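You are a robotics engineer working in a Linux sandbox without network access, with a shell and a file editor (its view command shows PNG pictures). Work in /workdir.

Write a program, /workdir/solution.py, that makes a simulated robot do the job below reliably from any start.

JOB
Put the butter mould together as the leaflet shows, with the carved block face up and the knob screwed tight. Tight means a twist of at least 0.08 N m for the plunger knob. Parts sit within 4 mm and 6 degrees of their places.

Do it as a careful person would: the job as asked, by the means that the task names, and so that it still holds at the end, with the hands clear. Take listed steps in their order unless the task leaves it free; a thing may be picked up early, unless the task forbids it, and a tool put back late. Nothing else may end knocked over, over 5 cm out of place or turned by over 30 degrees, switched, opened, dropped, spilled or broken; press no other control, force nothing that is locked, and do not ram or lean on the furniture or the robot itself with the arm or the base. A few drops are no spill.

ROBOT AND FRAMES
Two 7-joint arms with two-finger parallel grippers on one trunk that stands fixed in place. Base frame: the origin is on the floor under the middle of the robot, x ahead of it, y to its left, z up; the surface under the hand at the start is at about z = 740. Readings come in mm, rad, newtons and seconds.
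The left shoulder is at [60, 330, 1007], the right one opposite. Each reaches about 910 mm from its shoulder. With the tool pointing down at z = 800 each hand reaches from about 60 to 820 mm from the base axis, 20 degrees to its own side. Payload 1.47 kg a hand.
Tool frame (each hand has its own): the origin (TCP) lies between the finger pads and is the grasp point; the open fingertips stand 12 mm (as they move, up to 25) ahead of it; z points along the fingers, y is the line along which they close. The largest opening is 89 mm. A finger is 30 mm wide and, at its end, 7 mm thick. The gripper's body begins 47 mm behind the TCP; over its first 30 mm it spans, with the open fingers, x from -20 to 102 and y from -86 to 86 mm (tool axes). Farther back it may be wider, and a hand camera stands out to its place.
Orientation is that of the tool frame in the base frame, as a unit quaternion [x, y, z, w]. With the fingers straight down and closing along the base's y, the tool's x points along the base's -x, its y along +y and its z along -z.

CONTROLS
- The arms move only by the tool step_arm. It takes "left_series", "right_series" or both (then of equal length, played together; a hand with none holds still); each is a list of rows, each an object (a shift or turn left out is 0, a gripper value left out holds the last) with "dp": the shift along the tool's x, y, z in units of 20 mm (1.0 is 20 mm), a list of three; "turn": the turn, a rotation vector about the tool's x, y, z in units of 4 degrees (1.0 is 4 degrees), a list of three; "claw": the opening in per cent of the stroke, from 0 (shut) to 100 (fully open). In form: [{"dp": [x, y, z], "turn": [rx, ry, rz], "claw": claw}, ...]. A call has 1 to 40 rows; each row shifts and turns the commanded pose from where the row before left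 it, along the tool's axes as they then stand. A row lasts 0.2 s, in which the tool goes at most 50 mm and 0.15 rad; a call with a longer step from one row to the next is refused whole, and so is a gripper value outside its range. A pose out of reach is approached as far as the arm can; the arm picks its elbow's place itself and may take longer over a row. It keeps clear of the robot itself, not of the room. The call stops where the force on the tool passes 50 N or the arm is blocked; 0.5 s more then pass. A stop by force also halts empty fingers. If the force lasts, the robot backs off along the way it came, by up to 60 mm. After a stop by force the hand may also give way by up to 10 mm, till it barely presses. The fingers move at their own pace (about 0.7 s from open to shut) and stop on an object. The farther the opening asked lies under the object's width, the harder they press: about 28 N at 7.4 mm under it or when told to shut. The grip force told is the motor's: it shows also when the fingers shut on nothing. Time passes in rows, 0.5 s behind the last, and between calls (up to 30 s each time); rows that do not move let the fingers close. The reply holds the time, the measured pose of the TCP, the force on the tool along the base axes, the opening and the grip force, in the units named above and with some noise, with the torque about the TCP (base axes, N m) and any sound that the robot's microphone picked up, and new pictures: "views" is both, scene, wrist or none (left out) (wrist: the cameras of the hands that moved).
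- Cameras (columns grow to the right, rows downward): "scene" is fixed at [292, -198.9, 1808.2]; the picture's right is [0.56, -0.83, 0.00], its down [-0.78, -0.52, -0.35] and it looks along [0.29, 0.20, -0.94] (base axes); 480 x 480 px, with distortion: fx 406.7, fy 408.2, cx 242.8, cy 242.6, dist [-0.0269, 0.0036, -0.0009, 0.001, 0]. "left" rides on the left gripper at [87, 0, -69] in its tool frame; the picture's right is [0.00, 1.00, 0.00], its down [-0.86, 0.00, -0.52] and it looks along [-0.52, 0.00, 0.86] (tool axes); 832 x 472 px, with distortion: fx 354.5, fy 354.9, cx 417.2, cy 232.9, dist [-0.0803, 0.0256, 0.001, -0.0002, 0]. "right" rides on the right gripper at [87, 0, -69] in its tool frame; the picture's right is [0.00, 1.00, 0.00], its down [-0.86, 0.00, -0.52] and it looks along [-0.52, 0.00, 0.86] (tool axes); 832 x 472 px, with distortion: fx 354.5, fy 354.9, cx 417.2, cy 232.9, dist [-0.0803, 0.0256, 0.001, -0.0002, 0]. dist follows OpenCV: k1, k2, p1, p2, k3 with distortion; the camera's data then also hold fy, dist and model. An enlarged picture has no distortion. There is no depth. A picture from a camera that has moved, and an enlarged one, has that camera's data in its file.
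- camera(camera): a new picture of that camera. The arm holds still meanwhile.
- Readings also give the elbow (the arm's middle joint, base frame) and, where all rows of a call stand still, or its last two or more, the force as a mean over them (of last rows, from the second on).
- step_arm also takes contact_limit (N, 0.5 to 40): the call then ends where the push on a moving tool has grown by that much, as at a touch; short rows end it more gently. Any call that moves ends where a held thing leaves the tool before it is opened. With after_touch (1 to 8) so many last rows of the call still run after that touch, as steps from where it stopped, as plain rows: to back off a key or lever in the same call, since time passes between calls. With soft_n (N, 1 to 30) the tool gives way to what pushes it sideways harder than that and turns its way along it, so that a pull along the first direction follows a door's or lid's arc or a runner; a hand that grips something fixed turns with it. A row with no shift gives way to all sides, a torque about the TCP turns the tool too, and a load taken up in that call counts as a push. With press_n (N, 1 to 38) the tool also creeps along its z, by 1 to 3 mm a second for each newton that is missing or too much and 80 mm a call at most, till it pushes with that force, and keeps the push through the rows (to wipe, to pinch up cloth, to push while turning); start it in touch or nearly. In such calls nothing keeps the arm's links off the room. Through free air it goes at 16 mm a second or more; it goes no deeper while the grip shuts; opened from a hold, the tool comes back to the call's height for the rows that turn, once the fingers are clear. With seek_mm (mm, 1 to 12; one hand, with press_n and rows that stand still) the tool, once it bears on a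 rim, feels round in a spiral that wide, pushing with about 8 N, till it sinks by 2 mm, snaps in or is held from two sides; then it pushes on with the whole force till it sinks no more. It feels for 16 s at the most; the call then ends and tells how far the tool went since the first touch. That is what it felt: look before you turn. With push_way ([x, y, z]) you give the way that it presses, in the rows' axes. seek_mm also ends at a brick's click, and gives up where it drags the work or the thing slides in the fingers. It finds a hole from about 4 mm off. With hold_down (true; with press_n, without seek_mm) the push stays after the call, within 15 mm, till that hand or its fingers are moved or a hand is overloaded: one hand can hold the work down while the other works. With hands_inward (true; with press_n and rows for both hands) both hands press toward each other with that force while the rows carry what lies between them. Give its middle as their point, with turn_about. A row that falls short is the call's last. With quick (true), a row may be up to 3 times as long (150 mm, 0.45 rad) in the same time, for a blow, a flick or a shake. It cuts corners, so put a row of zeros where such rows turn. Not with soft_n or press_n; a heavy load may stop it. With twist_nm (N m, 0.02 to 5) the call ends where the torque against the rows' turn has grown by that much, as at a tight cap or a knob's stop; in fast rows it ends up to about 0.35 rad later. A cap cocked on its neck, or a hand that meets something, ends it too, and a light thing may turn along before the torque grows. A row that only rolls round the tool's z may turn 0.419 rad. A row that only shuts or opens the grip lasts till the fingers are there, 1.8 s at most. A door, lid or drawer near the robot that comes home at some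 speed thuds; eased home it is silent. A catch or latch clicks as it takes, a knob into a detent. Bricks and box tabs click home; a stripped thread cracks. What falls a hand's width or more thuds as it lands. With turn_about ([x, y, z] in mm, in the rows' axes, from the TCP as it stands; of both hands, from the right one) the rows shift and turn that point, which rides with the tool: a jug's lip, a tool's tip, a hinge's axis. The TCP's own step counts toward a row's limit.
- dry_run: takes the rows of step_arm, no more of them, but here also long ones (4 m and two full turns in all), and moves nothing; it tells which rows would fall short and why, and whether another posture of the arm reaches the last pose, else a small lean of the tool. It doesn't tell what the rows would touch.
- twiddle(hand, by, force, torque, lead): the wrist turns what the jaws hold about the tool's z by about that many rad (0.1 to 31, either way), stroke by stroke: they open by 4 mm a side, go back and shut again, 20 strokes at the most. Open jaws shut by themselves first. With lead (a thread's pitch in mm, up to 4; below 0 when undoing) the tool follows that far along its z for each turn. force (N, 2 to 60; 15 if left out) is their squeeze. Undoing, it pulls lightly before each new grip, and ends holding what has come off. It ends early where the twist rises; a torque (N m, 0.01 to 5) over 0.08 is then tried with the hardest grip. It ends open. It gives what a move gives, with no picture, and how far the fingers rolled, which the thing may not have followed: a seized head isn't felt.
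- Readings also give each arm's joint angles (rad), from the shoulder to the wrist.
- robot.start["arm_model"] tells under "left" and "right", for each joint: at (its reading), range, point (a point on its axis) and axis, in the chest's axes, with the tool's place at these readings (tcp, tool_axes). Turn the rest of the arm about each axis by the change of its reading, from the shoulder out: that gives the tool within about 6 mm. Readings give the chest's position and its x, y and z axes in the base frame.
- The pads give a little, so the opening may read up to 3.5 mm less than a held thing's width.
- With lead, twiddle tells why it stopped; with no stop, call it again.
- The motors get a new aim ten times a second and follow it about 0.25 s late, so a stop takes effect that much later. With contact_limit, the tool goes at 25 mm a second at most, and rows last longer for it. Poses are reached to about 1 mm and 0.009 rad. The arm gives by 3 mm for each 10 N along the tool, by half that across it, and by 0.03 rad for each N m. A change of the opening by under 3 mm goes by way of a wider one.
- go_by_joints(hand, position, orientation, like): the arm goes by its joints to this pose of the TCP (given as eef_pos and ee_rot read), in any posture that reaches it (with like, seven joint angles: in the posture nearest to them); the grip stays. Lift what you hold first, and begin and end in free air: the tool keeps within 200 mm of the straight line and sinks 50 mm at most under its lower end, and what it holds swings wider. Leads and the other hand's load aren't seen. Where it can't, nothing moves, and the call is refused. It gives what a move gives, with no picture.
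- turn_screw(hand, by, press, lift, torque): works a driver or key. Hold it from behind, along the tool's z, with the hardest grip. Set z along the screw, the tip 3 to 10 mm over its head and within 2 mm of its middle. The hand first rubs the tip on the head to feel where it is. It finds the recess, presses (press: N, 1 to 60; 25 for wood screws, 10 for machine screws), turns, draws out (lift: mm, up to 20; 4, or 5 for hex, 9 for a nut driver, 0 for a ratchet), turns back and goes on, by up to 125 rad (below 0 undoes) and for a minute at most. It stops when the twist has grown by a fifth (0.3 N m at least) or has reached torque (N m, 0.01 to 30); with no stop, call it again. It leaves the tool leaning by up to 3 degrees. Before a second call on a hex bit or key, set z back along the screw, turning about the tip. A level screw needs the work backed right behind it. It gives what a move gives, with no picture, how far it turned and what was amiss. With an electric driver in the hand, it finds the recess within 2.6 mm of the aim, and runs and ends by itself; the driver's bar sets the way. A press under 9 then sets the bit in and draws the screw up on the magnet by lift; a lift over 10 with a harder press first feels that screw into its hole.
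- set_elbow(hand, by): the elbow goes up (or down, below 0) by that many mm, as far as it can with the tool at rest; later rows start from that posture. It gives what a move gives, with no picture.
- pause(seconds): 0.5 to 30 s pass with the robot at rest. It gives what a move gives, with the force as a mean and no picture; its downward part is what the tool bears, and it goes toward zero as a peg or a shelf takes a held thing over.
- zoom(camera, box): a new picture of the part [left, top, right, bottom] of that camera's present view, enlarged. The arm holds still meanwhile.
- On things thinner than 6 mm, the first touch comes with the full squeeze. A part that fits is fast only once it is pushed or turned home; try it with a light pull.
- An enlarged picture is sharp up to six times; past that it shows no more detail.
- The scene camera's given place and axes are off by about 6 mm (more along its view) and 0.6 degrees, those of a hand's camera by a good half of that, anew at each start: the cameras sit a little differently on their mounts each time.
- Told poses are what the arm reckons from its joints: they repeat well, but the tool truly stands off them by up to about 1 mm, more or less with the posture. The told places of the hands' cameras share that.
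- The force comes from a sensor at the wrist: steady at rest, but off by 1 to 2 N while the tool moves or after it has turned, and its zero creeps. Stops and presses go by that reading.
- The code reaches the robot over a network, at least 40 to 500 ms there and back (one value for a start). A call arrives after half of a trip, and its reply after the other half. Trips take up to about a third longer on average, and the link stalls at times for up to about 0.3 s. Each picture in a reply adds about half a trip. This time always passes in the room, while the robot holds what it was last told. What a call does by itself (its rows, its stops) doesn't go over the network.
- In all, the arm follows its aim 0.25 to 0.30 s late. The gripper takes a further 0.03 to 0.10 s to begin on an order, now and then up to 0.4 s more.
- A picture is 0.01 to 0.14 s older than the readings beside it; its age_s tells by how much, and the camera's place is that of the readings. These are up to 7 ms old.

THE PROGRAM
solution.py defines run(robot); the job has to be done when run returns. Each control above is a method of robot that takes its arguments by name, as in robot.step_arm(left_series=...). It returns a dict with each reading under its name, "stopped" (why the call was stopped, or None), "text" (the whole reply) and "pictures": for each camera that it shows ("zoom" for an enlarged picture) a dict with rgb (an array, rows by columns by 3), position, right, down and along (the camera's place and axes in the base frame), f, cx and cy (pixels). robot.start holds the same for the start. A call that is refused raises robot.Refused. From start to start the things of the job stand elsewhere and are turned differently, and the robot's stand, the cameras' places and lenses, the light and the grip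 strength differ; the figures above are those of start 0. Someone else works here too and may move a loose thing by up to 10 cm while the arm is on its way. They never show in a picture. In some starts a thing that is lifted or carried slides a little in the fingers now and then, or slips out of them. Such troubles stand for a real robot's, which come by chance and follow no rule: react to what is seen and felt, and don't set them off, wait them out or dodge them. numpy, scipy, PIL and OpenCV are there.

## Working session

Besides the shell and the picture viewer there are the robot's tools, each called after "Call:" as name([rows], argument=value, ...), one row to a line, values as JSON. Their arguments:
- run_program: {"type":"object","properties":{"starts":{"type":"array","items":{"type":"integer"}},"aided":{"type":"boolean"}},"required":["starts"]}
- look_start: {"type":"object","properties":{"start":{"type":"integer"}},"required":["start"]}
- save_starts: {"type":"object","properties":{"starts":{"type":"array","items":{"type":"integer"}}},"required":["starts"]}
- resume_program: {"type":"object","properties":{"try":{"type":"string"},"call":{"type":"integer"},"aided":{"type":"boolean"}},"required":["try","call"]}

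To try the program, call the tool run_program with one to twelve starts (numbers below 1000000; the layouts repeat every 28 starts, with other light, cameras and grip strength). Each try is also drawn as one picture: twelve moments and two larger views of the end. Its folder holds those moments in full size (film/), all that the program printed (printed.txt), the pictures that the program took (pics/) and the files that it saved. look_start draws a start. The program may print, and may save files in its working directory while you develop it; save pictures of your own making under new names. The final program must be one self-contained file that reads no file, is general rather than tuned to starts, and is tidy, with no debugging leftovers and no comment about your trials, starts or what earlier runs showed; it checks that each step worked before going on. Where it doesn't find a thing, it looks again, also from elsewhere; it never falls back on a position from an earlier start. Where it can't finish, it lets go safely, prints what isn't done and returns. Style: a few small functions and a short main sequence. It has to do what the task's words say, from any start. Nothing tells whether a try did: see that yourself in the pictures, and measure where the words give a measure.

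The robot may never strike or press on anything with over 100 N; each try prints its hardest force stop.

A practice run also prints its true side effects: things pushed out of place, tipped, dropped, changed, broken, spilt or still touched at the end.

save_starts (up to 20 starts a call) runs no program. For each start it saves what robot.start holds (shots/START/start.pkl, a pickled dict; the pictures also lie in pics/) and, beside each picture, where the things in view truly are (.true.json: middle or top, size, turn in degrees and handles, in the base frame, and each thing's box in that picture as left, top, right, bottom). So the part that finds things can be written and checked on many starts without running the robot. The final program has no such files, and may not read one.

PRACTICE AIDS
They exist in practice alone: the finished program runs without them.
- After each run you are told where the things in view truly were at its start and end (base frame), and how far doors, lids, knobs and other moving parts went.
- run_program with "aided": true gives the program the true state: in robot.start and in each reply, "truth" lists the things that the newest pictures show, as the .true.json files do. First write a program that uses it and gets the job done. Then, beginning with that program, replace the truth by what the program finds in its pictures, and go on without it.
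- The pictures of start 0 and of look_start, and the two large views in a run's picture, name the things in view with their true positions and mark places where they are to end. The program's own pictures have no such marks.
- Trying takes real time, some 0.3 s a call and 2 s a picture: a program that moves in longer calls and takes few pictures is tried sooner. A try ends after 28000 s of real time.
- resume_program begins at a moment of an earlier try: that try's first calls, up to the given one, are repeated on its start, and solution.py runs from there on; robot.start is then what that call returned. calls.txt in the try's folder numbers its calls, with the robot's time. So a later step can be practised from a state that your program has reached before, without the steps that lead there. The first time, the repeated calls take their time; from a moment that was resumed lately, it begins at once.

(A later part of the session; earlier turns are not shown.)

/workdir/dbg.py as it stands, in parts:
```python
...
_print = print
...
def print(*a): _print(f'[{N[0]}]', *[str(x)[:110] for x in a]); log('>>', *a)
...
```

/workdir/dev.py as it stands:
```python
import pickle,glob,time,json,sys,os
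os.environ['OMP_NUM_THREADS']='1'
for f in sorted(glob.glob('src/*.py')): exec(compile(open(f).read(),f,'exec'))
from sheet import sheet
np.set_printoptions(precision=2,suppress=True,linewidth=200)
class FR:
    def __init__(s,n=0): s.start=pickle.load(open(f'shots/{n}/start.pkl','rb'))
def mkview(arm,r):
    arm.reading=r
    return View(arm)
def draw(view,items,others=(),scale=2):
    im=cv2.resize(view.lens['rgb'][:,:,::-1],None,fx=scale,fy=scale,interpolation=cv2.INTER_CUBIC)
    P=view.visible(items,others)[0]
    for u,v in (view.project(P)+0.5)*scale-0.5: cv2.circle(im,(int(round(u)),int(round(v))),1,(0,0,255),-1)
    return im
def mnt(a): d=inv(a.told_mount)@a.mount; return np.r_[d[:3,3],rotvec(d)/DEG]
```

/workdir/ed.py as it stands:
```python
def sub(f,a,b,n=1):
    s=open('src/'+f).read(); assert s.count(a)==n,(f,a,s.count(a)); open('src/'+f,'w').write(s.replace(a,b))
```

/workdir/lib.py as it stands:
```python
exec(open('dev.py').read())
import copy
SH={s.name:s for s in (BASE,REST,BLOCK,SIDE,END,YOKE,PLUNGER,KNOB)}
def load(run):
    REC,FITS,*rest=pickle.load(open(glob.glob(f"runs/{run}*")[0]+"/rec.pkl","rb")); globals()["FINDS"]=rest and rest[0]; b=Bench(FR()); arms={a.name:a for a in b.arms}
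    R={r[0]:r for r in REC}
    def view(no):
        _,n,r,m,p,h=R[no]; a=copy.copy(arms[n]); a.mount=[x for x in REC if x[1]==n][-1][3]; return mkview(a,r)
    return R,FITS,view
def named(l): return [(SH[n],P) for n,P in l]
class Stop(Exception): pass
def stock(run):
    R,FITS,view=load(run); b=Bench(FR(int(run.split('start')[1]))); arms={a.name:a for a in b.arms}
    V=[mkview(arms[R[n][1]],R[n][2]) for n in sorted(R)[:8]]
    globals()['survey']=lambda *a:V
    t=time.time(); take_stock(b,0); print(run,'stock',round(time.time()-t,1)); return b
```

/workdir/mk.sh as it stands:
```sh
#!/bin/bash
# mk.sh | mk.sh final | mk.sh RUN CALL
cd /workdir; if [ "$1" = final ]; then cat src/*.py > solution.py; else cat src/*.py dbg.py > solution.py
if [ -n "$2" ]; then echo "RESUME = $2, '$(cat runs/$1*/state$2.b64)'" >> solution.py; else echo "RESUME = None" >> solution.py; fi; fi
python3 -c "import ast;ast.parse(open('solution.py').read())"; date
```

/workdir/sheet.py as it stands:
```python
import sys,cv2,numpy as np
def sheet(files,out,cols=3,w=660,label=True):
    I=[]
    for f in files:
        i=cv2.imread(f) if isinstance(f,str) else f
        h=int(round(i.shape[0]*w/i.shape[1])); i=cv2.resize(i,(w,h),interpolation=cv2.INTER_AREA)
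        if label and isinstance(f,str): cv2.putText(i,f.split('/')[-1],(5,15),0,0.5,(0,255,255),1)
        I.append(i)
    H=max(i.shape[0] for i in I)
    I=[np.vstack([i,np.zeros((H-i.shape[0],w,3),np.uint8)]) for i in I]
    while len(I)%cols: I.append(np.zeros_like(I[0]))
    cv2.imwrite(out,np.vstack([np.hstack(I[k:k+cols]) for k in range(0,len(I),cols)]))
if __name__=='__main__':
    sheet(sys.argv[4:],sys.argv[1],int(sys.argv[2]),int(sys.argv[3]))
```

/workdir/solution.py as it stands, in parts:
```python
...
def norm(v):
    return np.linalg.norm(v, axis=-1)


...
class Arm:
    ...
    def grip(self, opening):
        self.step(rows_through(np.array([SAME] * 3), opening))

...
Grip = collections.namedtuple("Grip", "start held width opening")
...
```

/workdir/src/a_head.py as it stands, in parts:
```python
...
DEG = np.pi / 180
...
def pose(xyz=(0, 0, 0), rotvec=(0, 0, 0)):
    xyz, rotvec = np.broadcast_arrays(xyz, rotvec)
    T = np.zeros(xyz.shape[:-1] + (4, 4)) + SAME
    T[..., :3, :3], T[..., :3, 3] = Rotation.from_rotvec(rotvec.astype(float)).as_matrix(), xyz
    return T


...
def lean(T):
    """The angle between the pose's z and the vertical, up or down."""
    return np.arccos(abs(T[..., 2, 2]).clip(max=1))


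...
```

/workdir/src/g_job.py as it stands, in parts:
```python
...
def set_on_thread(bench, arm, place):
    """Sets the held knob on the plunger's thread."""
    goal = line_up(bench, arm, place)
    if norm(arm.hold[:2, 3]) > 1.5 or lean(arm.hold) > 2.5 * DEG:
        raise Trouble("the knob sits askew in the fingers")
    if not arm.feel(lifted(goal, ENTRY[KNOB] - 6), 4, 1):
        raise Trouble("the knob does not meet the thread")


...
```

View /workdir/v/a.png

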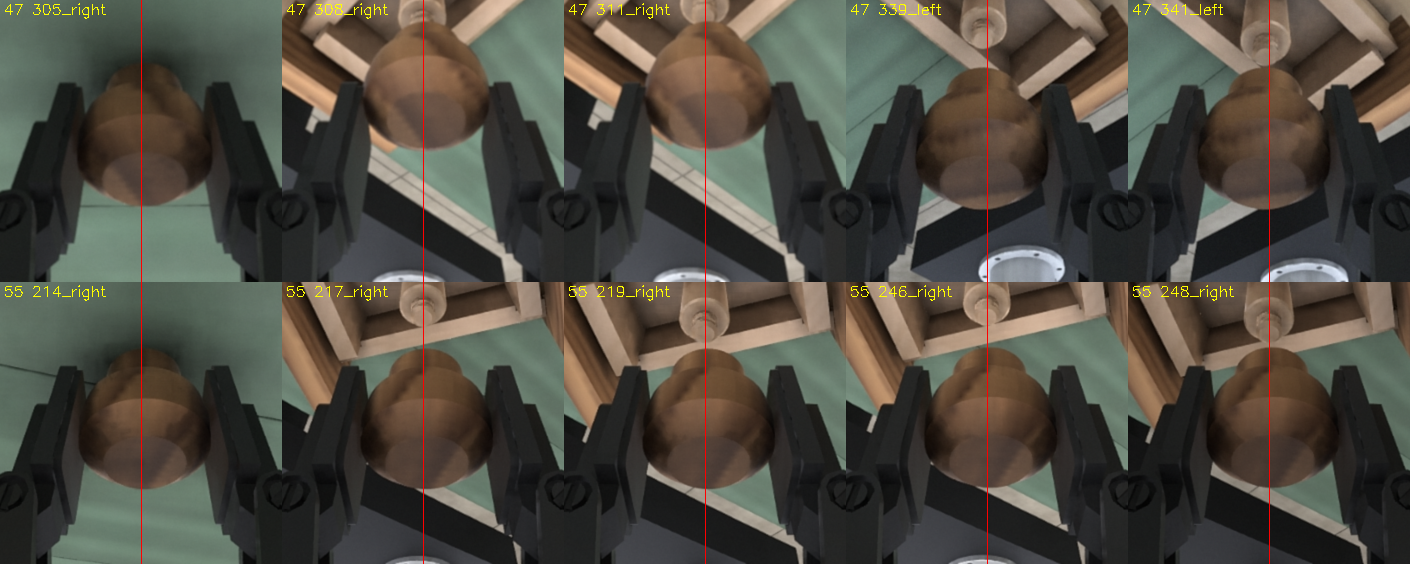

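```bash
cd /workdir && cat > t25.py <<'EOF'
exec(open('lib.py').read())
for run in sorted(glob.glob('runs/025*')+glob.glob('runs/030*')+glob.glob('runs/031*')):
    REC,FITS,*_=pickle.load(open(run+'/rec.pkl','rb')); R={r[0]:r for r in REC}
    def tool(no):
        _,n,r,*_=R[no]; return pose(r[n+'_eef_pos'],Rotation.from_quat(r[n+'_ee_rot']).as_rotvec())
    out=[]
    nos=[no for no in R if R[no][4]=='knob']
    for no in nos[-2:]:
        h=R[no][5]; out.append(f'in[{h[0,3]:.1f} {h[1,3]:.1f} L{lean(h)/DEG:.1f}]')
    fs=[f for f in FITS if f[0]==nos[-1] and f[1][0][0]=='knob']
    for f in fs[:3]:
        h=inv(tool(f[0]))@f[3]; out.append(f'({h[0,3]:.1f} {h[1,3]:.1f} L{lean(h)/DEG:.1f})')
    sh=[l.split()[4] for l in open(run+'/log.txt') if l.startswith('   fit') and l.split()[2]==str(nos[-1]) and l.split()[3]=='knob']
    print(run[5:],*out,sh)
EOF
python3 t25.py
```

```text
025_start28 in[-0.5 -0.3 L0.4] in[-0.7 -0.1 L0.3] (-0.8 0.1 L0.5) (-0.6 0.2 L1.0) (-0.7 0.2 L0.9) ['0.79', '0.78', '0.78', '0.37', '0.38', '0.33']
025_start46 in[-0.7 -0.1 L0.0] in[-0.9 -0.1 L0.2] (-1.0 -0.2 L0.3) (-1.1 -0.3 L0.5) (-1.2 -0.3 L0.5) ['0.82', '0.81', '0.81', '0.31', '0.33', '0.37']
025_start51 in[0.4 -0.1 L0.0] in[0.4 -0.0 L0.2] (0.4 -0.0 L0.2) (0.4 -0.0 L0.2) (0.4 -0.0 L0.2) ['0.78', '0.78', '0.78', '0.51', '0.38', '0.42']
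030_start30 in[-0.9 -0.1 L0.3] in[-0.9 -0.1 L0.3] (-0.9 -0.1 L0.3) (-0.9 -0.1 L0.3) (-0.9 -0.1 L0.3) ['0.79', '0.79', '0.79', '0.52', '0.57', '0.58']
030_start31 in[-0.9 -0.0 L0.3] in[-1.1 -0.1 L0.3] (-1.1 -0.1 L0.3) (-1.1 -0.2 L0.4) (-1.2 -0.1 L0.4) ['0.79', '0.80', '0.79', '0.41', '0.39', '0.40']
030_start35 in[-0.3 -0.2 L0.4] in[-0.3 -0.3 L0.5] (-0.3 -0.3 L0.6) (-0.3 -0.4 L0.7) (-0.3 -0.4 L0.7) ['0.78', '0.78', '0.78', '0.44', '0.36', '0.37']
030_start40 in[-0.4 -0.2 L0.2] in[-0.4 -0.1 L0.2] (-0.4 -0.1 L0.2) (-0.2 -0.2 L0.2) (-0.4 -0.1 L0.2) ['0.78', '0.78', '0.78', '0.49', '0.43', '0.52']
031_start29 in[-0.1 -0.1 L0.2] in[-0.2 0.0 L0.2] (-0.2 0.0 L0.3) (-0.2 0.1 L0.4) (-0.3 0.1 L0.3) ['0.76', '0.76', '0.77', '0.34', '0.34', '0.23']
031_start32 in[-0.2 -0.1 L0.3] in[-0.3 -0.1 L0.4] (-0.2 -0.0 L0.4) (-0.2 0.0 L0.4) (-0.4 0.0 L0.4) ['0.81', '0.81', '0.82', '0.51', '0.43', '0.43']
031_start36 in[0.0 -0.3 L0.4] in[-0.0 -0.3 L0.4] (-0.0 -0.3 L0.4) (-0.0 -0.2 L0.4) (-0.1 -0.3 L0.4) ['0.80', '0.80', '0.80', '0.51', '0.52', '0.37']
031_start37 in[-0.4 0.0 L0.1] in[-0.3 -0.1 L0.3] (-0.3 -0.2 L0.5) (-0.2 -0.4 L0.9) (-0.3 -0.4 L0.8) ['0.82', '0.82', '0.82', '0.45', '0.46', '0.48']
031_start43 in[0.4 0.1 L0.3] in[0.3 0.1 L0.5] (0.3 0.1 L0.6) (0.3 0.2 L0.7) (-0.4 0.1 L0.4) ['0.77', '0.78', '0.78', '0.54', '0.51', '0.52']
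031_start54 in[-0.7 0.1 L0.2] in[-0.7 0.0 L0.4] (-0.8 -0.1 L0.4) (-0.8 -0.2 L0.6) (-0.8 -0.2 L0.6) ['0.77', '0.78', '0.77', '0.39', '0.41', '0.43']
```

```bash
cd /workdir && cp solution.py final_033.py && cp -r src src_033
grep -n "== state" runs/031_start43/log.txt | tail -3; grep -n "twiddle\|tighten\|set_on_thread" runs/031_start43/log.txt | cut -c1-230
python3 - <<'EOF'
from ed import sub
sub('g_job.py','norm(arm.hold[:2, 3]) > 1.5','norm(arm.hold[:2, 3]) > 2.2')
EOF
N=$(grep "== state" runs/031_start43/log.txt | grep knob | tail -1 | awk '{print $3}'); echo $N; ./mk.sh 031_start43 $N
cat >> solution.py <<'EOF'
_pick = pick
def pick(bench, arm, part, grip):
    d = pose((-2.4, 0, 0))
    _pick(bench, arm, part, Grip(grip.start @ d, grip.held @ d, grip.width, grip.opening)); _print('hold', arm.hold[:3, 3])
EOF
sed -i 's/norm(arm.hold\[:2, 3\]) > 2.2/norm(arm.hold[:2, 3]) > 4/' solution.py
```

```text
290:== state 180 fit_part plunger cpu 40
313:== state 195 fit_part plunger cpu 43
347:== state 215 fit_part knob cpu 44
372:228 401s/642 l set_on_thread/line_up/go 5 [399.4 121.3 900.8] F [ 0.1 -0.4 -0.4] M [0.05 0.01 0.01] w 41.6 19.4  
373:229 403s/646 l set_on_thread/feel 11 [399.9 120.9 897.3] F [0.  0.  0.3] M [-0.01 -0.07  0.01] w 41.6 19.3 stopped in row 8 (left hand): TOUCH 
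374:230 467s/737 l tighten 0 [399. 122. 893.] F [-0.4  0.2  0. ] M [-0.03 -0.06 -0.01] w 60.8 0.1  
375:231 529s/826 l tighten 0 [398.3 122.8 893.7] F [-0.2  0.  -0.1] M [-0.01 -0.02 -0.02] w 60.8 0.0  
376:232 552s/864 l tighten 0 [398.7 121.9 894.2] F [-0.4  0.2 -0.2] M [-0.02 -0.06 -0.02] w 60.8 0.0 the twist at the wrist rose to the torque asked for 
215
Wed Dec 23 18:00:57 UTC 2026
```

```bash
cd /workdir && sed -n '213,218p' runs/031_start43/calls.txt; sed -n 344,352p runs/031_start43/log.txt | cut -c1-160
```

```text
213 379.7 s step_arm
214 381.3 s step_arm
215 381.4 s camera
216 382.5 s step_arm
217 384.8 s step_arm
218 386.6 s step_arm
214 381s/612 l release/go 5 [399.4 120.3 897.1] F [ 0.  -0.2  0. ] M [0.03 0.   0.  ] w 32.0 0.2  
   fit sight_base 215 base 0.95 [ 0.27  0.4  -0.41] [ 0.06  0.06 -0.08]
   fit  215 plunger 0.85 [-1.27  0.31  1.69] [-0.08 -0.46  0.16]
== state 215 fit_part knob cpu 44
216 382s/614 l pick/travel/go 1 [399.  120.4 905.7] F [0.1 0.  0.1] M [-0.01  0.01  0.01] w 32.0 0.0  
217 385s/616 l pick/travel 8 [438.2  -2.4 905.4] F [-0.2  0.1  0. ] M [-0.01 -0.04  0.  ] w 60.1 0.0  
218 387s/618 l pick/travel/go 6 [438.4  -2.4 821.2] F [-0.3  0.3  0.2] M [-0.05 -0.04  0.01] w 60.1 0.1  
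   fit refit 219 knob 0.83 [ 0.39 -0.01  0.  ] [0. 0. 0.]
   fit refit 219 knob 0.83 [ 0.44 -0.16  0.23] [ 0.  0. -0.]
```

Call:
resume_program(try="031_start43", call=215)

```text
start 43: the program ran to its end; ended at 569 s after 28 calls; force stops 0; side effects: none; picture: runs/034_start43/film.png
truly, at the start (base frame, mm): mould base middle [505.0, 207.0, 755.0], turned 107.0 degrees; carved block middle [711.0, -30.0, 748.0], turned 118.0 degrees; long side middle [689.0, 433.0, 776.0], turned 79.0 degrees; end piece middle [591.0, 452.0, 778.0], turned -101.0 degrees; mould yoke middle [592.0, -101.0, 769.0], turned -171.0 degrees; long side middle [738.0, 423.0, 776.0], turned 79.0 degrees; end piece middle [640.0, 442.0, 778.0], turned -101.0 degrees; mould yoke middle [588.0, -184.0, 769.0], turned 81.0 degrees; butter plunger middle [765.0, 200.0, 779.0], turned -74.0 degrees; plunger knob middle [438.0, -3.0, 759.0], turned 146.0 degrees; drying rest middle [664.0, 437.0, 752.0], turned -101.0 degrees
truly, at the end (base frame, mm): mould base middle [400.0, 121.0, 755.0], turned 166.0 degrees; carved block middle [400.0, 120.0, 774.0], turned 166.0 degrees; long side middle [391.0, 89.0, 792.0], turned -14.0 degrees; end piece middle [344.0, 135.0, 802.0], turned 76.0 degrees; mould yoke middle [325.0, 140.0, 822.0], turned -104.0 degrees; long side middle [407.0, 153.0, 792.0], turned 166.0 degrees; end piece middle [454.0, 107.0, 802.0], turned 76.0 degrees; mould yoke middle [473.0, 103.0, 822.0], turned 76.0 degrees; butter plunger middle [398.0, 121.0, 821.0], turned -13.0 degrees; plunger knob middle [398.0, 121.0, 869.0], turned -58.0 degrees; drying rest middle [664.0, 437.0, 752.0], turned -101.0 degrees
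hold [ 2.69  0.05 35.51]
real 665 cpu 4
```

```bash
cd /workdir && grep -v "fit " runs/034_start43/log.txt | cut -c1-220 | sed -n 1,24p; grep "fit " runs/034_start43/log.txt | tail -12 | cut -c1-140
```

```text
== state 215 fit_part knob cpu 1
216 382s/414 l screw_on/pick/pick/travel/go 1 [399.  120.2 905.7] F [-0.3  0.  -0.2] M [-0.01 -0.04  0.  ] w 32.0 0.0  
217 385s/415 l screw_on/pick/pick/travel 8 [438.5  -0.4 905.3] F [ 0.1  0.  -0.1] M [0.   0.01 0.  ] w 60.1 0.0  
218 386s/416 l screw_on/pick/pick/travel/go 6 [437.7  -0.3 821.4] F [-0.2  0.   0.1] M [ 0.   -0.03  0.  ] w 60.1 0.0  
220 389s/420 l screw_on/pick/pick/feel 10 [438.7  -0.1 776.4] F [0. 0. 0.] M [ 0.01 -0.01 -0.01] w 60.1 0.1  
221 390s/421 l screw_on/pick/pick/grip 2 [438.7  -0.  776.4] F [0.  0.1 0.3] M [ 0.   -0.01 -0.01] w 41.6 20.2  
223 393s/425 l screw_on/carry/travel/go 9 [438.   -0.1 898.7] F [ 0.  -0.1 -0.6] M [ 0.01 -0.01  0.01] w 41.6 19.8  
224 397s/428 l screw_on/carry/travel 14 [397.3 122.6 938.8] F [-0.1 -0.1 -0.6] M [ 0.03 -0.01  0.  ] w 41.6 19.8  
226 398s/432 l screw_on/carry/go 3 [397.8 122.4 924.9] F [ 0.1 -0.3  0. ] M [0.05 0.01 0.  ] w 41.6 19.4  
228 401s/436 l screw_on/set_on_thread/line_up/go 5 [398.2 122.3 900.1] F [-0.1 -0.3 -0.3] M [ 0.04 -0.01 -0.01] w 41.6 19.7  
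229 403s/438 l screw_on/set_on_thread/feel 10 [398.6 122.3 897.1] F [-0.3  0.3 -0.2] M [-0.07  0.   -0.01] w 41.6 19.7 stopped in row 7 (left hand): TOUCH 
230 467s/529 l screw_on/tighten 0 [397.1 120.9 895.6] F [-0.3  0.3 -0.1] M [-0.04 -0.05 -0.01] w 60.8 0.0  
231 529s/612 l screw_on/tighten 0 [397.4 121.6 897.7] F [-0.1  0.  -0.2] M [-0.01 -0.02 -0.02] w 60.5 0.1  
232 552s/644 l screw_on/tighten 0 [398.  121.5 897.6] F [-0.1  0.  -0.1] M [ 0.01 -0.01 -0.02] w 62.0 0.1 the twist at the wrist rose to the torque asked for 
233 554s/646 l screw_on/release/grip 2 [398.  121.5 897.6] F [-0.2  0.3  0.1] M [-0.04 -0.03 -0.02] w 60.1 0.0  
234 556s/647 l screw_on/release/go 5 [397.4 121.7 943.5] F [-0.2  0.2 -0.2] M [-0.02 -0.03 -0.01] w 60.1 0.1  
235 557s/649 l screw_on/look_again/look_round/travel 4 [345.5  76.7 964.8] F [-0.7  0.1  0.1] M [-0.03 -0.09 -0.01] w 88.8 0.1  
237 560s/653 l screw_on/look_again/look_round/travel 10 [427.1  55.6 964.1] F [-0.1  0.1 -0.2] M [-0.02 -0.02  0.  ] w 88.8 0.0  
239 563s/656 l screw_on/look_again/look_round/travel 10 [470.3 128.9 964.6] F [-0.2  0.  -0.2] M [ 0.01 -0.02 -0.01] w 88.8 0.2  
241 565s/660 l screw_on/look_again/look_round/travel 10 [413.7 189.8 964.5] F [-0.3  0.1  0.1] M [-0.01 -0.04 -0.01] w 88.8 0.0  
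243 569s/665 l park/go 12 [ 400.9  430.7 1030. ] F [ 0.  -0.2 -0.1] M [0.04 0.   0.  ] w 88.8 0.1  
   fit refit 225 knob 0.52 [-3.14  4.94  2.55] [-0.25  1.56 -0.04]
   fit refit 227 knob 0.82 [-0.05  0.   -0.02] [ 0.09  0.07 -0.01]
   fit refit 227 knob 0.83 [-0.08  0.04 -0.03] [ 0.2   0.14 -0.01]
   fit refit 227 knob 0.82 [-0.1   0.11  5.92] [0.18 0.13 0.01]
   fit refit 227 knob 0.56 [-1.35  6.3   3.28] [ 5.82  0.89 -0.1 ]
   fit refit 227 knob 0.51 [-0.65  2.69 -0.46] [-0.37 -0.07  0.03]
   fit refit 227 knob 0.48 [-4.11  6.45  2.27] [1.32 2.66 0.03]
   fit sight_base 227 base 0.94 [-0.4  -0.27 -0.31] [0.08 0.1  0.07]
   fit refit 236 knob 0.87 [-0.93  1.04  0.54] [-0.01 -0.06  0.  ]
   fit refit 236 knob 0.87 [-1.03  1.31  0.62] [0.45 0.07 0.  ]
   fit refit 236 plunger 0.90 [1.66 0.06 0.06] [-0.01  0.12  0.18]
   fit refit 236 plunger 0.90 [2.31 0.01 0.57] [0.12 0.07 0.97]
```

```bash
cd /workdir && ./mk.sh final && diff solution.py final_033.py
```

```text
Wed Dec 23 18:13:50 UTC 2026
1416c1416
<     if norm(arm.hold[:2, 3]) > 2.2 or lean(arm.hold) > 2.5 * DEG:
---
>     if norm(arm.hold[:2, 3]) > 1.5 or lean(arm.hold) > 2.5 * DEG:
```

Call:
run_program(starts=[56,74,78,79,82,38,41,52,60,64,65,68])

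```text
start 56: the program ran to its end; ended at 589 s after 226 calls; force stops 0; side effects: none; picture: runs/035_start56/film.png
truly, at the start (base frame, mm): mould base middle [442.0, 132.0, 755.0], turned 17.0 degrees; carved block middle [669.0, -183.0, 748.0], turned 4.0 degrees; long side middle [693.0, 319.0, 776.0], turned 88.0 degrees; end piece middle [593.0, 323.0, 778.0], turned -92.0 degrees; mould yoke middle [849.0, -292.0, 769.0], turned 94.0 degrees; long side middle [743.0, 318.0, 776.0], turned 88.0 degrees; end piece middle [643.0, 321.0, 778.0], turned -92.0 degrees; mould yoke middle [749.0, -327.0, 769.0], turned -83.0 degrees; butter plunger middle [723.0, 97.0, 779.0], turned 87.0 degrees; plunger knob middle [340.0, -225.0, 759.0], turned 0.0 degrees
truly, at the end (base frame, mm): mould base middle [399.0, 82.0, 755.0], turned 17.0 degrees; long side middle [390.0, 113.0, 792.0], turned -163.0 degrees; end piece middle [345.0, 66.0, 802.0], turned 107.0 degrees; mould yoke middle [472.0, 104.0, 822.0], turned 107.0 degrees; long side middle [409.0, 50.0, 792.0], turned 17.0 degrees; end piece middle [453.0, 99.0, 802.0], turned 107.0 degrees; mould yoke middle [327.0, 60.0, 822.0], turned 107.0 degrees; butter plunger middle [400.0, 82.0, 821.0], turned -162.0 degrees; plunger knob middle [400.0, 82.0, 869.0], turned 127.0 degrees; drying rest middle [668.0, 320.0, 752.0], turned -92.0 degrees
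the block is not where it was
The mould is together, and the knob is tight.

start 74: the program ran to its end; ended at 690 s after 283 calls; force stops 0; side effects: none; picture: runs/035_start74/film.png
truly, at the start (base frame, mm): mould base middle [501.0, 109.0, 755.0], turned 156.0 degrees; carved block middle [896.0, -163.0, 748.0], turned -105.0 degrees; long side middle [663.0, 330.0, 776.0], turned 55.0 degrees; end piece middle [581.0, 386.0, 778.0], turned -125.0 degrees; mould yoke middle [719.0, 48.0, 769.0], turned 83.0 degrees; long side middle [704.0, 301.0, 776.0], turned 55.0 degrees; end piece middle [622.0, 358.0, 778.0], turned -125.0 degrees; mould yoke middle [419.0, -275.0, 769.0], turned -78.0 degrees; butter plunger middle [640.0, -203.0, 779.0], turned 144.0 degrees; plunger knob middle [800.0, -317.0, 759.0], turned 89.0 degrees; drying rest middle [642.0, 344.0, 752.0], turned -125.0 degrees
truly, at the end (base frame, mm): mould base middle [459.0, 60.0, 755.0], turned 156.0 degrees; long side middle [446.0, 30.0, 792.0], turned -24.0 degrees; end piece middle [408.0, 82.0, 802.0], turned 66.0 degrees; mould yoke middle [390.0, 91.0, 822.0], turned 66.0 degrees; long side middle [473.0, 90.0, 792.0], turned 156.0 degrees; end piece middle [511.0, 37.0, 802.0], turned 66.0 degrees; mould yoke middle [529.0, 29.0, 822.0], turned 66.0 degrees; butter plunger middle [460.0, 60.0, 821.0], turned 157.0 degrees; plunger knob middle [460.0, 60.0, 869.0], turned -108.0 degrees
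the knob sits askew in the fingers
The mould is together, and the knob is tight.

start 78: the program ran to its end; ended at 628 s after 268 calls; force stops 0; side effects: none; picture: runs/035_start78/film.png
truly, at the start (base frame, mm): mould base middle [626.0, -9.0, 755.0], turned 61.0 degrees; carved block middle [840.0, 21.0, 748.0], turned -27.0 degrees; long side middle [701.0, 247.0, 776.0], turned 54.0 degrees; end piece middle [620.0, 306.0, 778.0], turned -126.0 degrees; mould yoke middle [454.0, -316.0, 769.0], turned -100.0 degrees; long side middle [741.0, 218.0, 776.0], turned 54.0 degrees; end piece middle [661.0, 277.0, 778.0], turned -126.0 degrees; mould yoke middle [827.0, -326.0, 769.0], turned 7.0 degrees; butter plunger middle [765.0, -422.0, 779.0], turned -31.0 degrees; plunger knob middle [841.0, -122.0, 759.0], turned 18.0 degrees
truly, at the end (base frame, mm): mould base middle [481.0, -19.0, 755.0], turned 64.0 degrees; carved block middle [482.0, -19.0, 774.0], turned 64.0 degrees; long side middle [452.0, -4.0, 792.0], turned -116.0 degrees; end piece middle [507.0, 32.0, 802.0], turned 154.0 degrees; mould yoke middle [447.0, -86.0, 822.0], turned 154.0 degrees; long side middle [511.0, -33.0, 792.0], turned 64.0 degrees; end piece middle [457.0, -69.0, 802.0], turned 154.0 degrees; mould yoke middle [515.0, 50.0, 822.0], turned -26.0 degrees; butter plunger middle [481.0, -19.0, 821.0], turned 65.0 degrees; plunger knob middle [481.0, -19.0, 869.0], turned 161.0 degrees; drying rest middle [681.0, 262.0, 752.0], turned -126.0 degrees
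the base is not where it was
The mould is together, and the knob is tight.

start 79: the program ran to its end; ended at 2051 s after 996 calls; force stops 0; side effects: none; picture: runs/035_start79/film.png
truly, at the start (base frame, mm): mould base middle [747.0, 100.0, 755.0], turned 174.0 degrees; carved block middle [665.0, -119.0, 748.0], turned 30.0 degrees; long side middle [636.0, 327.0, 776.0], turned 92.0 degrees; end piece middle [536.0, 324.0, 778.0], turned -88.0 degrees; mould yoke middle [545.0, -311.0, 769.0], turned 175.0 degrees; long side middle [686.0, 328.0, 776.0], turned 92.0 degrees; end piece middle [586.0, 325.0, 778.0], turned -88.0 degrees; mould yoke middle [655.0, -288.0, 769.0], turned 99.0 degrees; butter plunger middle [537.0, 97.0, 779.0], turned 32.0 degrees; plunger knob middle [493.0, -99.0, 759.0], turned 122.0 degrees; drying rest middle [611.0, 326.0, 752.0], turned -88.0 degrees
truly, at the end (base frame, mm): mould base middle [483.0, 42.0, 755.0], turned 159.0 degrees; carved block middle [484.0, 42.0, 774.0], turned -21.0 degrees; long side middle [495.0, 72.0, 792.0], turned 159.0 degrees; end piece middle [431.0, 62.0, 802.0], turned -111.0 degrees; mould yoke middle [571.0, -149.0, 769.0], turned -140.0 degrees; long side middle [472.0, 10.0, 792.0], turned 159.0 degrees; end piece middle [536.0, 23.0, 802.0], turned -111.0 degrees; mould yoke middle [655.0, -288.0, 769.0], turned 99.0 degrees; butter plunger middle [421.0, 240.0, 779.0], turned 100.0 degrees; plunger knob middle [468.0, -79.0, 759.0], turned 116.0 degrees; drying rest middle [611.0, 326.0, 752.0], turned -88.0 degrees
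the fingers met something on their way to the block
the side slipped out
the left arm stopped in row 1 (left hand): the held thing left the tool; the commanded pose is now the measured one
the yoke does not go in
the yoke does not go in
the yoke does not go in
the yoke does not go in
the yoke does not go in
the yoke does not go in
the yoke does not go in
the yoke does not go in
the yoke does not go in
the yoke does not go in
the yoke slipped out
the yoke does not go in
the yoke does not go in
the yoke does not go in
the yoke does not go in
the yoke does not go in
the yoke does not go in
the yoke does not go in
the yoke does not go in
Not done: still to be fitted: yoke, yoke, plunger, knob

start 82: the program ran to its end; ended at 571 s after 217 calls; force stops 0; side effects: none; picture: runs/035_start82/film.png
truly, at the start (base frame, mm): mould base middle [497.0, -94.0, 755.0], turned -165.0 degrees; carved block middle [562.0, -257.0, 748.0], turned 26.0 degrees; long side middle [647.0, 226.0, 776.0], turned 61.0 degrees; end piece middle [559.0, 275.0, 778.0], turned -119.0 degrees; mould yoke middle [542.0, -387.0, 769.0], turned -23.0 degrees; long side middle [691.0, 202.0, 776.0], turned 61.0 degrees; end piece middle [603.0, 250.0, 778.0], turned -119.0 degrees; mould yoke middle [578.0, -489.0, 769.0], turned -9.0 degrees; butter plunger middle [728.0, -309.0, 779.0], turned 112.0 degrees; plunger knob middle [773.0, -441.0, 759.0], turned 89.0 degrees; drying rest middle [625.0, 238.0, 752.0], turned -119.0 degrees
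truly, at the end (base frame, mm): mould base middle [459.0, -60.0, 755.0], turned -166.0 degrees; carved block middle [459.0, -60.0, 774.0], turned 14.0 degrees; long side middle [466.0, -92.0, 792.0], turned 14.0 degrees; end piece middle [404.0, -75.0, 802.0], turned 104.0 degrees; mould yoke middle [384.0, -79.0, 822.0], turned 104.0 degrees; long side middle [451.0, -29.0, 792.0], turned -166.0 degrees; end piece middle [513.0, -47.0, 802.0], turned 104.0 degrees; mould yoke middle [533.0, -42.0, 822.0], turned 104.0 degrees; butter plunger middle [459.0, -61.0, 821.0], turned -166.0 degrees; plunger knob middle [459.0, -61.0, 869.0], turned -104.0 degrees; drying rest middle [625.0, 238.0, 752.0], turned -119.0 degrees
The mould is together, and the knob is tight.

start 38: the program ran to its end; ended at 629 s after 236 calls; force stops 0; side effects: none; picture: runs/035_start38/film.png
truly, at the start (base frame, mm): mould base middle [516.0, 125.0, 755.0], turned -179.0 degrees; carved block middle [388.0, -124.0, 748.0], turned 163.0 degrees; long side middle [555.0, 338.0, 776.0], turned 85.0 degrees; end piece middle [455.0, 347.0, 778.0], turned -95.0 degrees; mould yoke middle [700.0, -208.0, 769.0], turned 134.0 degrees; long side middle [605.0, 334.0, 776.0], turned 85.0 degrees; end piece middle [505.0, 343.0, 778.0], turned -95.0 degrees; mould yoke middle [612.0, -369.0, 769.0], turned 69.0 degrees; butter plunger middle [605.0, -67.0, 779.0], turned 88.0 degrees; plunger knob middle [784.0, -190.0, 759.0], turned 177.0 degrees; drying rest middle [530.0, 341.0, 752.0], turned -95.0 degrees
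truly, at the end (base frame, mm): mould base middle [427.0, 112.0, 755.0], turned -180.0 degrees; long side middle [427.0, 80.0, 792.0], turned 0.0 degrees; end piece middle [370.0, 112.0, 802.0], turned 90.0 degrees; mould yoke middle [503.0, 113.0, 822.0], turned -90.0 degrees; long side middle [426.0, 145.0, 792.0], turned -180.0 degrees; end piece middle [483.0, 113.0, 802.0], turned 90.0 degrees; mould yoke middle [351.0, 112.0, 822.0], turned 90.0 degrees; butter plunger middle [426.0, 112.0, 821.0], turned -178.0 degrees; plunger knob middle [426.0, 112.0, 869.0], turned -42.0 degrees; drying rest middle [530.0, 341.0, 752.0], turned -95.0 degrees
the fingers met something on their way to the base
the yoke slipped out
The mould is together, and the knob is tight.

start 41: the program ran to its end; ended at 599 s after 236 calls; force stops 0; side effects: none; picture: runs/035_start41/film.png
truly, at the start (base frame, mm): mould base middle [558.0, 107.0, 755.0], turned -12.0 degrees; carved block middle [417.0, -240.0, 748.0], turned 43.0 degrees; long side middle [582.0, 343.0, 776.0], turned 79.0 degrees; end piece middle [484.0, 362.0, 778.0], turned -101.0 degrees; mould yoke middle [611.0, -52.0, 769.0], turned 47.0 degrees; long side middle [631.0, 334.0, 776.0], turned 79.0 degrees; end piece middle [533.0, 353.0, 778.0], turned -101.0 degrees; mould yoke middle [659.0, -154.0, 769.0], turned -153.0 degrees; butter plunger middle [740.0, 95.0, 779.0], turned 76.0 degrees; plunger knob middle [648.0, -325.0, 759.0], turned -130.0 degrees; drying rest middle [557.0, 348.0, 752.0], turned -101.0 degrees
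truly, at the end (base frame, mm): mould base middle [461.0, 39.0, 755.0], turned -12.0 degrees; long side middle [454.0, 7.0, 792.0], turned -12.0 degrees; end piece middle [406.0, 51.0, 802.0], turned 77.0 degrees; mould yoke middle [387.0, 55.0, 822.0], turned 77.0 degrees; long side middle [469.0, 71.0, 792.0], turned 168.0 degrees; end piece middle [516.0, 26.0, 802.0], turned 77.0 degrees; mould yoke middle [536.0, 22.0, 822.0], turned -103.0 degrees; butter plunger middle [461.0, 39.0, 821.0], turned -11.0 degrees; plunger knob middle [461.0, 39.0, 869.0], turned 28.0 degrees; drying rest middle [557.0, 348.0, 752.0], turned -101.0 degrees
the rest is not found
the plunger is not where it was
The mould is together, and the knob is tight.

start 52: the program ran to its end; ended at 569 s after 202 calls; force stops 0; side effects: none; picture: runs/035_start52/film.png
truly, at the start (base frame, mm): mould base middle [459.0, 242.0, 755.0], turned -169.0 degrees; carved block middle [693.0, 161.0, 748.0], turned -126.0 degrees; long side middle [628.0, 437.0, 776.0], turned 63.0 degrees; end piece middle [538.0, 482.0, 778.0], turned -117.0 degrees; mould yoke middle [717.0, -146.0, 769.0], turned 116.0 degrees; long side middle [672.0, 414.0, 776.0], turned 63.0 degrees; end piece middle [583.0, 459.0, 778.0], turned -117.0 degrees; mould yoke middle [502.0, -145.0, 769.0], turned -85.0 degrees; butter plunger middle [616.0, -27.0, 779.0], turned -42.0 degrees; plunger knob middle [564.0, -237.0, 759.0], turned -22.0 degrees; drying rest middle [605.0, 448.0, 752.0], turned -117.0 degrees
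truly, at the end (base frame, mm): mould base middle [360.0, 122.0, 755.0], turned -169.0 degrees; long side middle [365.0, 89.0, 792.0], turned 11.0 degrees; end piece middle [304.0, 111.0, 802.0], turned 101.0 degrees; mould yoke middle [434.0, 135.0, 822.0], turned -79.0 degrees; long side middle [353.0, 154.0, 792.0], turned -169.0 degrees; end piece middle [415.0, 132.0, 802.0], turned 101.0 degrees; mould yoke middle [285.0, 108.0, 822.0], turned -79.0 degrees; butter plunger middle [359.0, 121.0, 821.0], turned 10.0 degrees; plunger knob middle [359.0, 121.0, 869.0], turned 128.0 degrees; drying rest middle [605.0, 448.0, 752.0], turned -117.0 degrees
The mould is together, and the knob is tight.

start 60: the program ran to its end; ended at 564 s after 215 calls; force stops 0; side effects: none; picture: runs/035_start60/film.png
truly, at the start (base frame, mm): mould base middle [441.0, 136.0, 755.0], turned 4.0 degrees; carved block middle [671.0, -55.0, 748.0], turned -144.0 degrees; long side middle [534.0, 328.0, 776.0], turned 96.0 degrees; end piece middle [435.0, 317.0, 778.0], turned -84.0 degrees; mould yoke middle [538.0, -64.0, 769.0], turned 100.0 degrees; long side middle [584.0, 334.0, 776.0], turned 96.0 degrees; end piece middle [485.0, 323.0, 778.0], turned -84.0 degrees; mould yoke middle [443.0, -89.0, 769.0], turned -94.0 degrees; butter plunger middle [705.0, -193.0, 779.0], turned 13.0 degrees; plunger knob middle [611.0, 104.0, 759.0], turned 118.0 degrees; drying rest middle [510.0, 325.0, 752.0], turned -84.0 degrees
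truly, at the end (base frame, mm): mould base middle [420.0, 102.0, 755.0], turned -10.0 degrees; long side middle [426.0, 134.0, 792.0], turned 170.0 degrees; end piece middle [365.0, 111.0, 802.0], turned -100.0 degrees; mould yoke middle [495.0, 89.0, 822.0], turned 80.0 degrees; long side middle [415.0, 69.0, 792.0], turned -10.0 degrees; end piece middle [476.0, 92.0, 802.0], turned -100.0 degrees; mould yoke middle [345.0, 115.0, 822.0], turned -100.0 degrees; butter plunger middle [420.0, 102.0, 821.0], turned -8.0 degrees; plunger knob middle [420.0, 102.0, 869.0], turned -156.0 degrees; drying rest middle [510.0, 325.0, 752.0], turned -84.0 degrees
the yoke slipped out
the right arm stopped in row 2 (right hand): the held thing left the tool; the commanded pose is now the measured one
The mould is together, and the knob is tight.

start 64: the program ran to its end; ended at 589 s after 223 calls; force stops 0; side effects: none; picture: runs/035_start64/film.png
truly, at the start (base frame, mm): mould base middle [689.0, -41.0, 755.0], turned -99.0 degrees; carved block middle [441.0, -30.0, 748.0], turned 57.0 degrees; long side middle [662.0, 273.0, 776.0], turned 51.0 degrees; end piece middle [583.0, 336.0, 778.0], turned -129.0 degrees; mould yoke middle [443.0, -206.0, 769.0], turned -129.0 degrees; long side middle [701.0, 242.0, 776.0], turned 51.0 degrees; end piece middle [622.0, 305.0, 778.0], turned -129.0 degrees; mould yoke middle [583.0, -430.0, 769.0], turned 115.0 degrees; butter plunger middle [834.0, -271.0, 779.0], turned 172.0 degrees; plunger knob middle [711.0, -420.0, 759.0], turned -52.0 degrees; drying rest middle [642.0, 289.0, 752.0], turned -129.0 degrees
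truly, at the end (base frame, mm): mould base middle [581.0, -20.0, 755.0], turned -99.0 degrees; carved block middle [581.0, -20.0, 774.0], turned 81.0 degrees; long side middle [548.0, -14.0, 792.0], turned -99.0 degrees; end piece middle [589.0, 36.0, 802.0], turned 171.0 degrees; mould yoke middle [569.0, -95.0, 822.0], turned 171.0 degrees; long side middle [613.0, -25.0, 792.0], turned 81.0 degrees; end piece middle [572.0, -75.0, 802.0], turned 171.0 degrees; mould yoke middle [592.0, 55.0, 822.0], turned 171.0 degrees; butter plunger middle [581.0, -20.0, 821.0], turned -97.0 degrees; plunger knob middle [581.0, -20.0, 869.0], turned 110.0 degrees; drying rest middle [642.0, 289.0, 752.0], turned -129.0 degrees
The mould is together, and the knob is tight.

start 65: the program ran to its end; ended at 535 s after 204 calls; force stops 0; side effects: none; picture: runs/035_start65/film.png
truly, at the start (base frame, mm): mould base middle [481.0, -1.0, 755.0], turned -156.0 degrees; carved block middle [569.0, -234.0, 748.0], turned -18.0 degrees; long side middle [657.0, 206.0, 776.0], turned 101.0 degrees; end piece middle [559.0, 187.0, 778.0], turned -79.0 degrees; mould yoke middle [498.0, -138.0, 769.0], turned 6.0 degrees; long side middle [706.0, 215.0, 776.0], turned 101.0 degrees; end piece middle [608.0, 197.0, 778.0], turned -79.0 degrees; mould yoke middle [682.0, -432.0, 769.0], turned 86.0 degrees; butter plunger middle [694.0, -10.0, 779.0], turned 20.0 degrees; plunger knob middle [695.0, -205.0, 759.0], turned 42.0 degrees; drying rest middle [632.0, 201.0, 752.0], turned -79.0 degrees
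truly, at the end (base frame, mm): mould base middle [481.0, -1.0, 755.0], turned -156.0 degrees; carved block middle [482.0, -1.0, 774.0], turned 24.0 degrees; long side middle [468.0, 29.0, 792.0], turned -156.0 degrees; end piece middle [430.0, -24.0, 802.0], turned -66.0 degrees; mould yoke middle [413.0, -32.0, 822.0], turned 114.0 degrees; long side middle [495.0, -31.0, 792.0], turned 24.0 degrees; end piece middle [533.0, 23.0, 802.0], turned -66.0 degrees; mould yoke middle [551.0, 31.0, 822.0], turned -66.0 degrees; butter plunger middle [482.0, -1.0, 821.0], turned 25.0 degrees; plunger knob middle [482.0, -1.0, 869.0], turned 176.0 degrees; drying rest middle [633.0, 201.0, 752.0], turned -79.0 degrees
The mould is together, and the knob is tight.

start 68: the program ran to its end; ended at 578 s after 231 calls; force stops 0; side effects: none; picture: runs/035_start68/film.png
truly, at the start (base frame, mm): mould base middle [699.0, 108.0, 755.0], turned 169.0 degrees; carved block middle [468.0, 86.0, 748.0], turned 13.0 degrees; long side middle [710.0, 428.0, 776.0], turned 52.0 degrees; end piece middle [631.0, 491.0, 778.0], turned -128.0 degrees; mould yoke middle [528.0, -36.0, 769.0], turned -174.0 degrees; long side middle [749.0, 397.0, 776.0], turned 52.0 degrees; end piece middle [671.0, 459.0, 778.0], turned -128.0 degrees; mould yoke middle [786.0, -109.0, 769.0], turned 160.0 degrees; butter plunger middle [498.0, -201.0, 779.0], turned 81.0 degrees; plunger knob middle [652.0, -125.0, 759.0], turned 121.0 degrees; drying rest middle [690.0, 444.0, 752.0], turned -128.0 degrees
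truly, at the end (base frame, mm): mould base middle [442.0, 80.0, 755.0], turned 169.0 degrees; long side middle [435.0, 48.0, 792.0], turned -11.0 degrees; end piece middle [386.0, 91.0, 802.0], turned 79.0 degrees; mould yoke middle [516.0, 67.0, 822.0], turned -101.0 degrees; long side middle [448.0, 113.0, 792.0], turned 169.0 degrees; end piece middle [497.0, 71.0, 802.0], turned 79.0 degrees; mould yoke middle [366.0, 95.0, 822.0], turned -101.0 degrees; butter plunger middle [441.0, 81.0, 821.0], turned 171.0 degrees; plunger knob middle [441.0, 81.0, 869.0], turned -95.0 degrees; drying rest middle [690.0, 444.0, 752.0], turned -128.0 degrees
The mould is together, and the knob is tight.
```

```bash
cd /workdir; cp solution.py final_035.py
ls runs/035_start79/pics/*.png | head -75 | xargs -n1 basename | sed 's/.png//' | tr '\n' ' '; echo; awk '$4=="camera"{printf "%s:%s ",$1,$2}' runs/035_start79/calls.txt | cut -c1-800
python3 sheet.py v/a.png 5 310 $(ls runs/035_start79/pics/*.png | sed -n 22,61p)
```

```text
000_left 000_right 000_scene 005_left 008_left 010_left 013_left 017_right 019_right 022_right 024_right 028_right 032_right 035_right 047_left 051_left 056_left 062_right 067_right 070_right 072_right 074_right 077_right 080_right 084_right 086_right 093_right 099_left 1009_right 1015_right 1018_right 1020_right 1022_right 1024_right 1027_right 102_left 1031_right 1033_right 1043_right 1053_right 107_left 109_left 115_left 119_left 123_left 128_left 131_left 133_left 135_left 139_left 142_left 145_left 155_left 158_left 161_left 173_left 176_left 182_left 184_left 192_left 196_left 199_left 202_left 204_left 213_left 218_left 221_left 224_left 226_left 233_left 237_right 240_right 245_right 247_right 256_right 
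4:9.2 6:12.9 8:17.0 10:19.9 13:25.9 15:29.6 17:33.7 19:36.6 22:70.3 25:74.3 28:79.0 37:98.0 40:102.4 44:113.1 49:123.0 53:131.0 55:133.9 57:136.8 59:139.7 61:148.3 64:152.5 67:158.7 69:160.5 75:168.6 80:178.2 83:182.4 87:189.3 89:191.0 94:199.3 98:205.4 101:210.0 106:219.3 108:222.3 110:225.2 112:228.1 115:242.5 118:246.8 121:253.0 129:271.4 132:275.7 135:282.1 145:299.6 148:304.1 153:316.8 155:318.5 162:334.1 166:339.4 169:343.5 172:349.9 174:351.6 182:371.4 186:376.7 189:381.2 192:387.8 194:389.5 200:401.5 204:409.4 207:413.7 211:422.1 213:423.8 221:445.7 231:472.1 237:483.8 239:486.7 241:489.6 243:492.5 245:496.8 248:501.2 252:507.0 254:508.7 262:530.3 273:558.3 279:569.1 281:572.0 283:574.9 285:577.9 287:581.9 290:585.9 294:592.9 296:594.5 304:616.3 315:644.5 321:655.3 323:658.2 325:66
```

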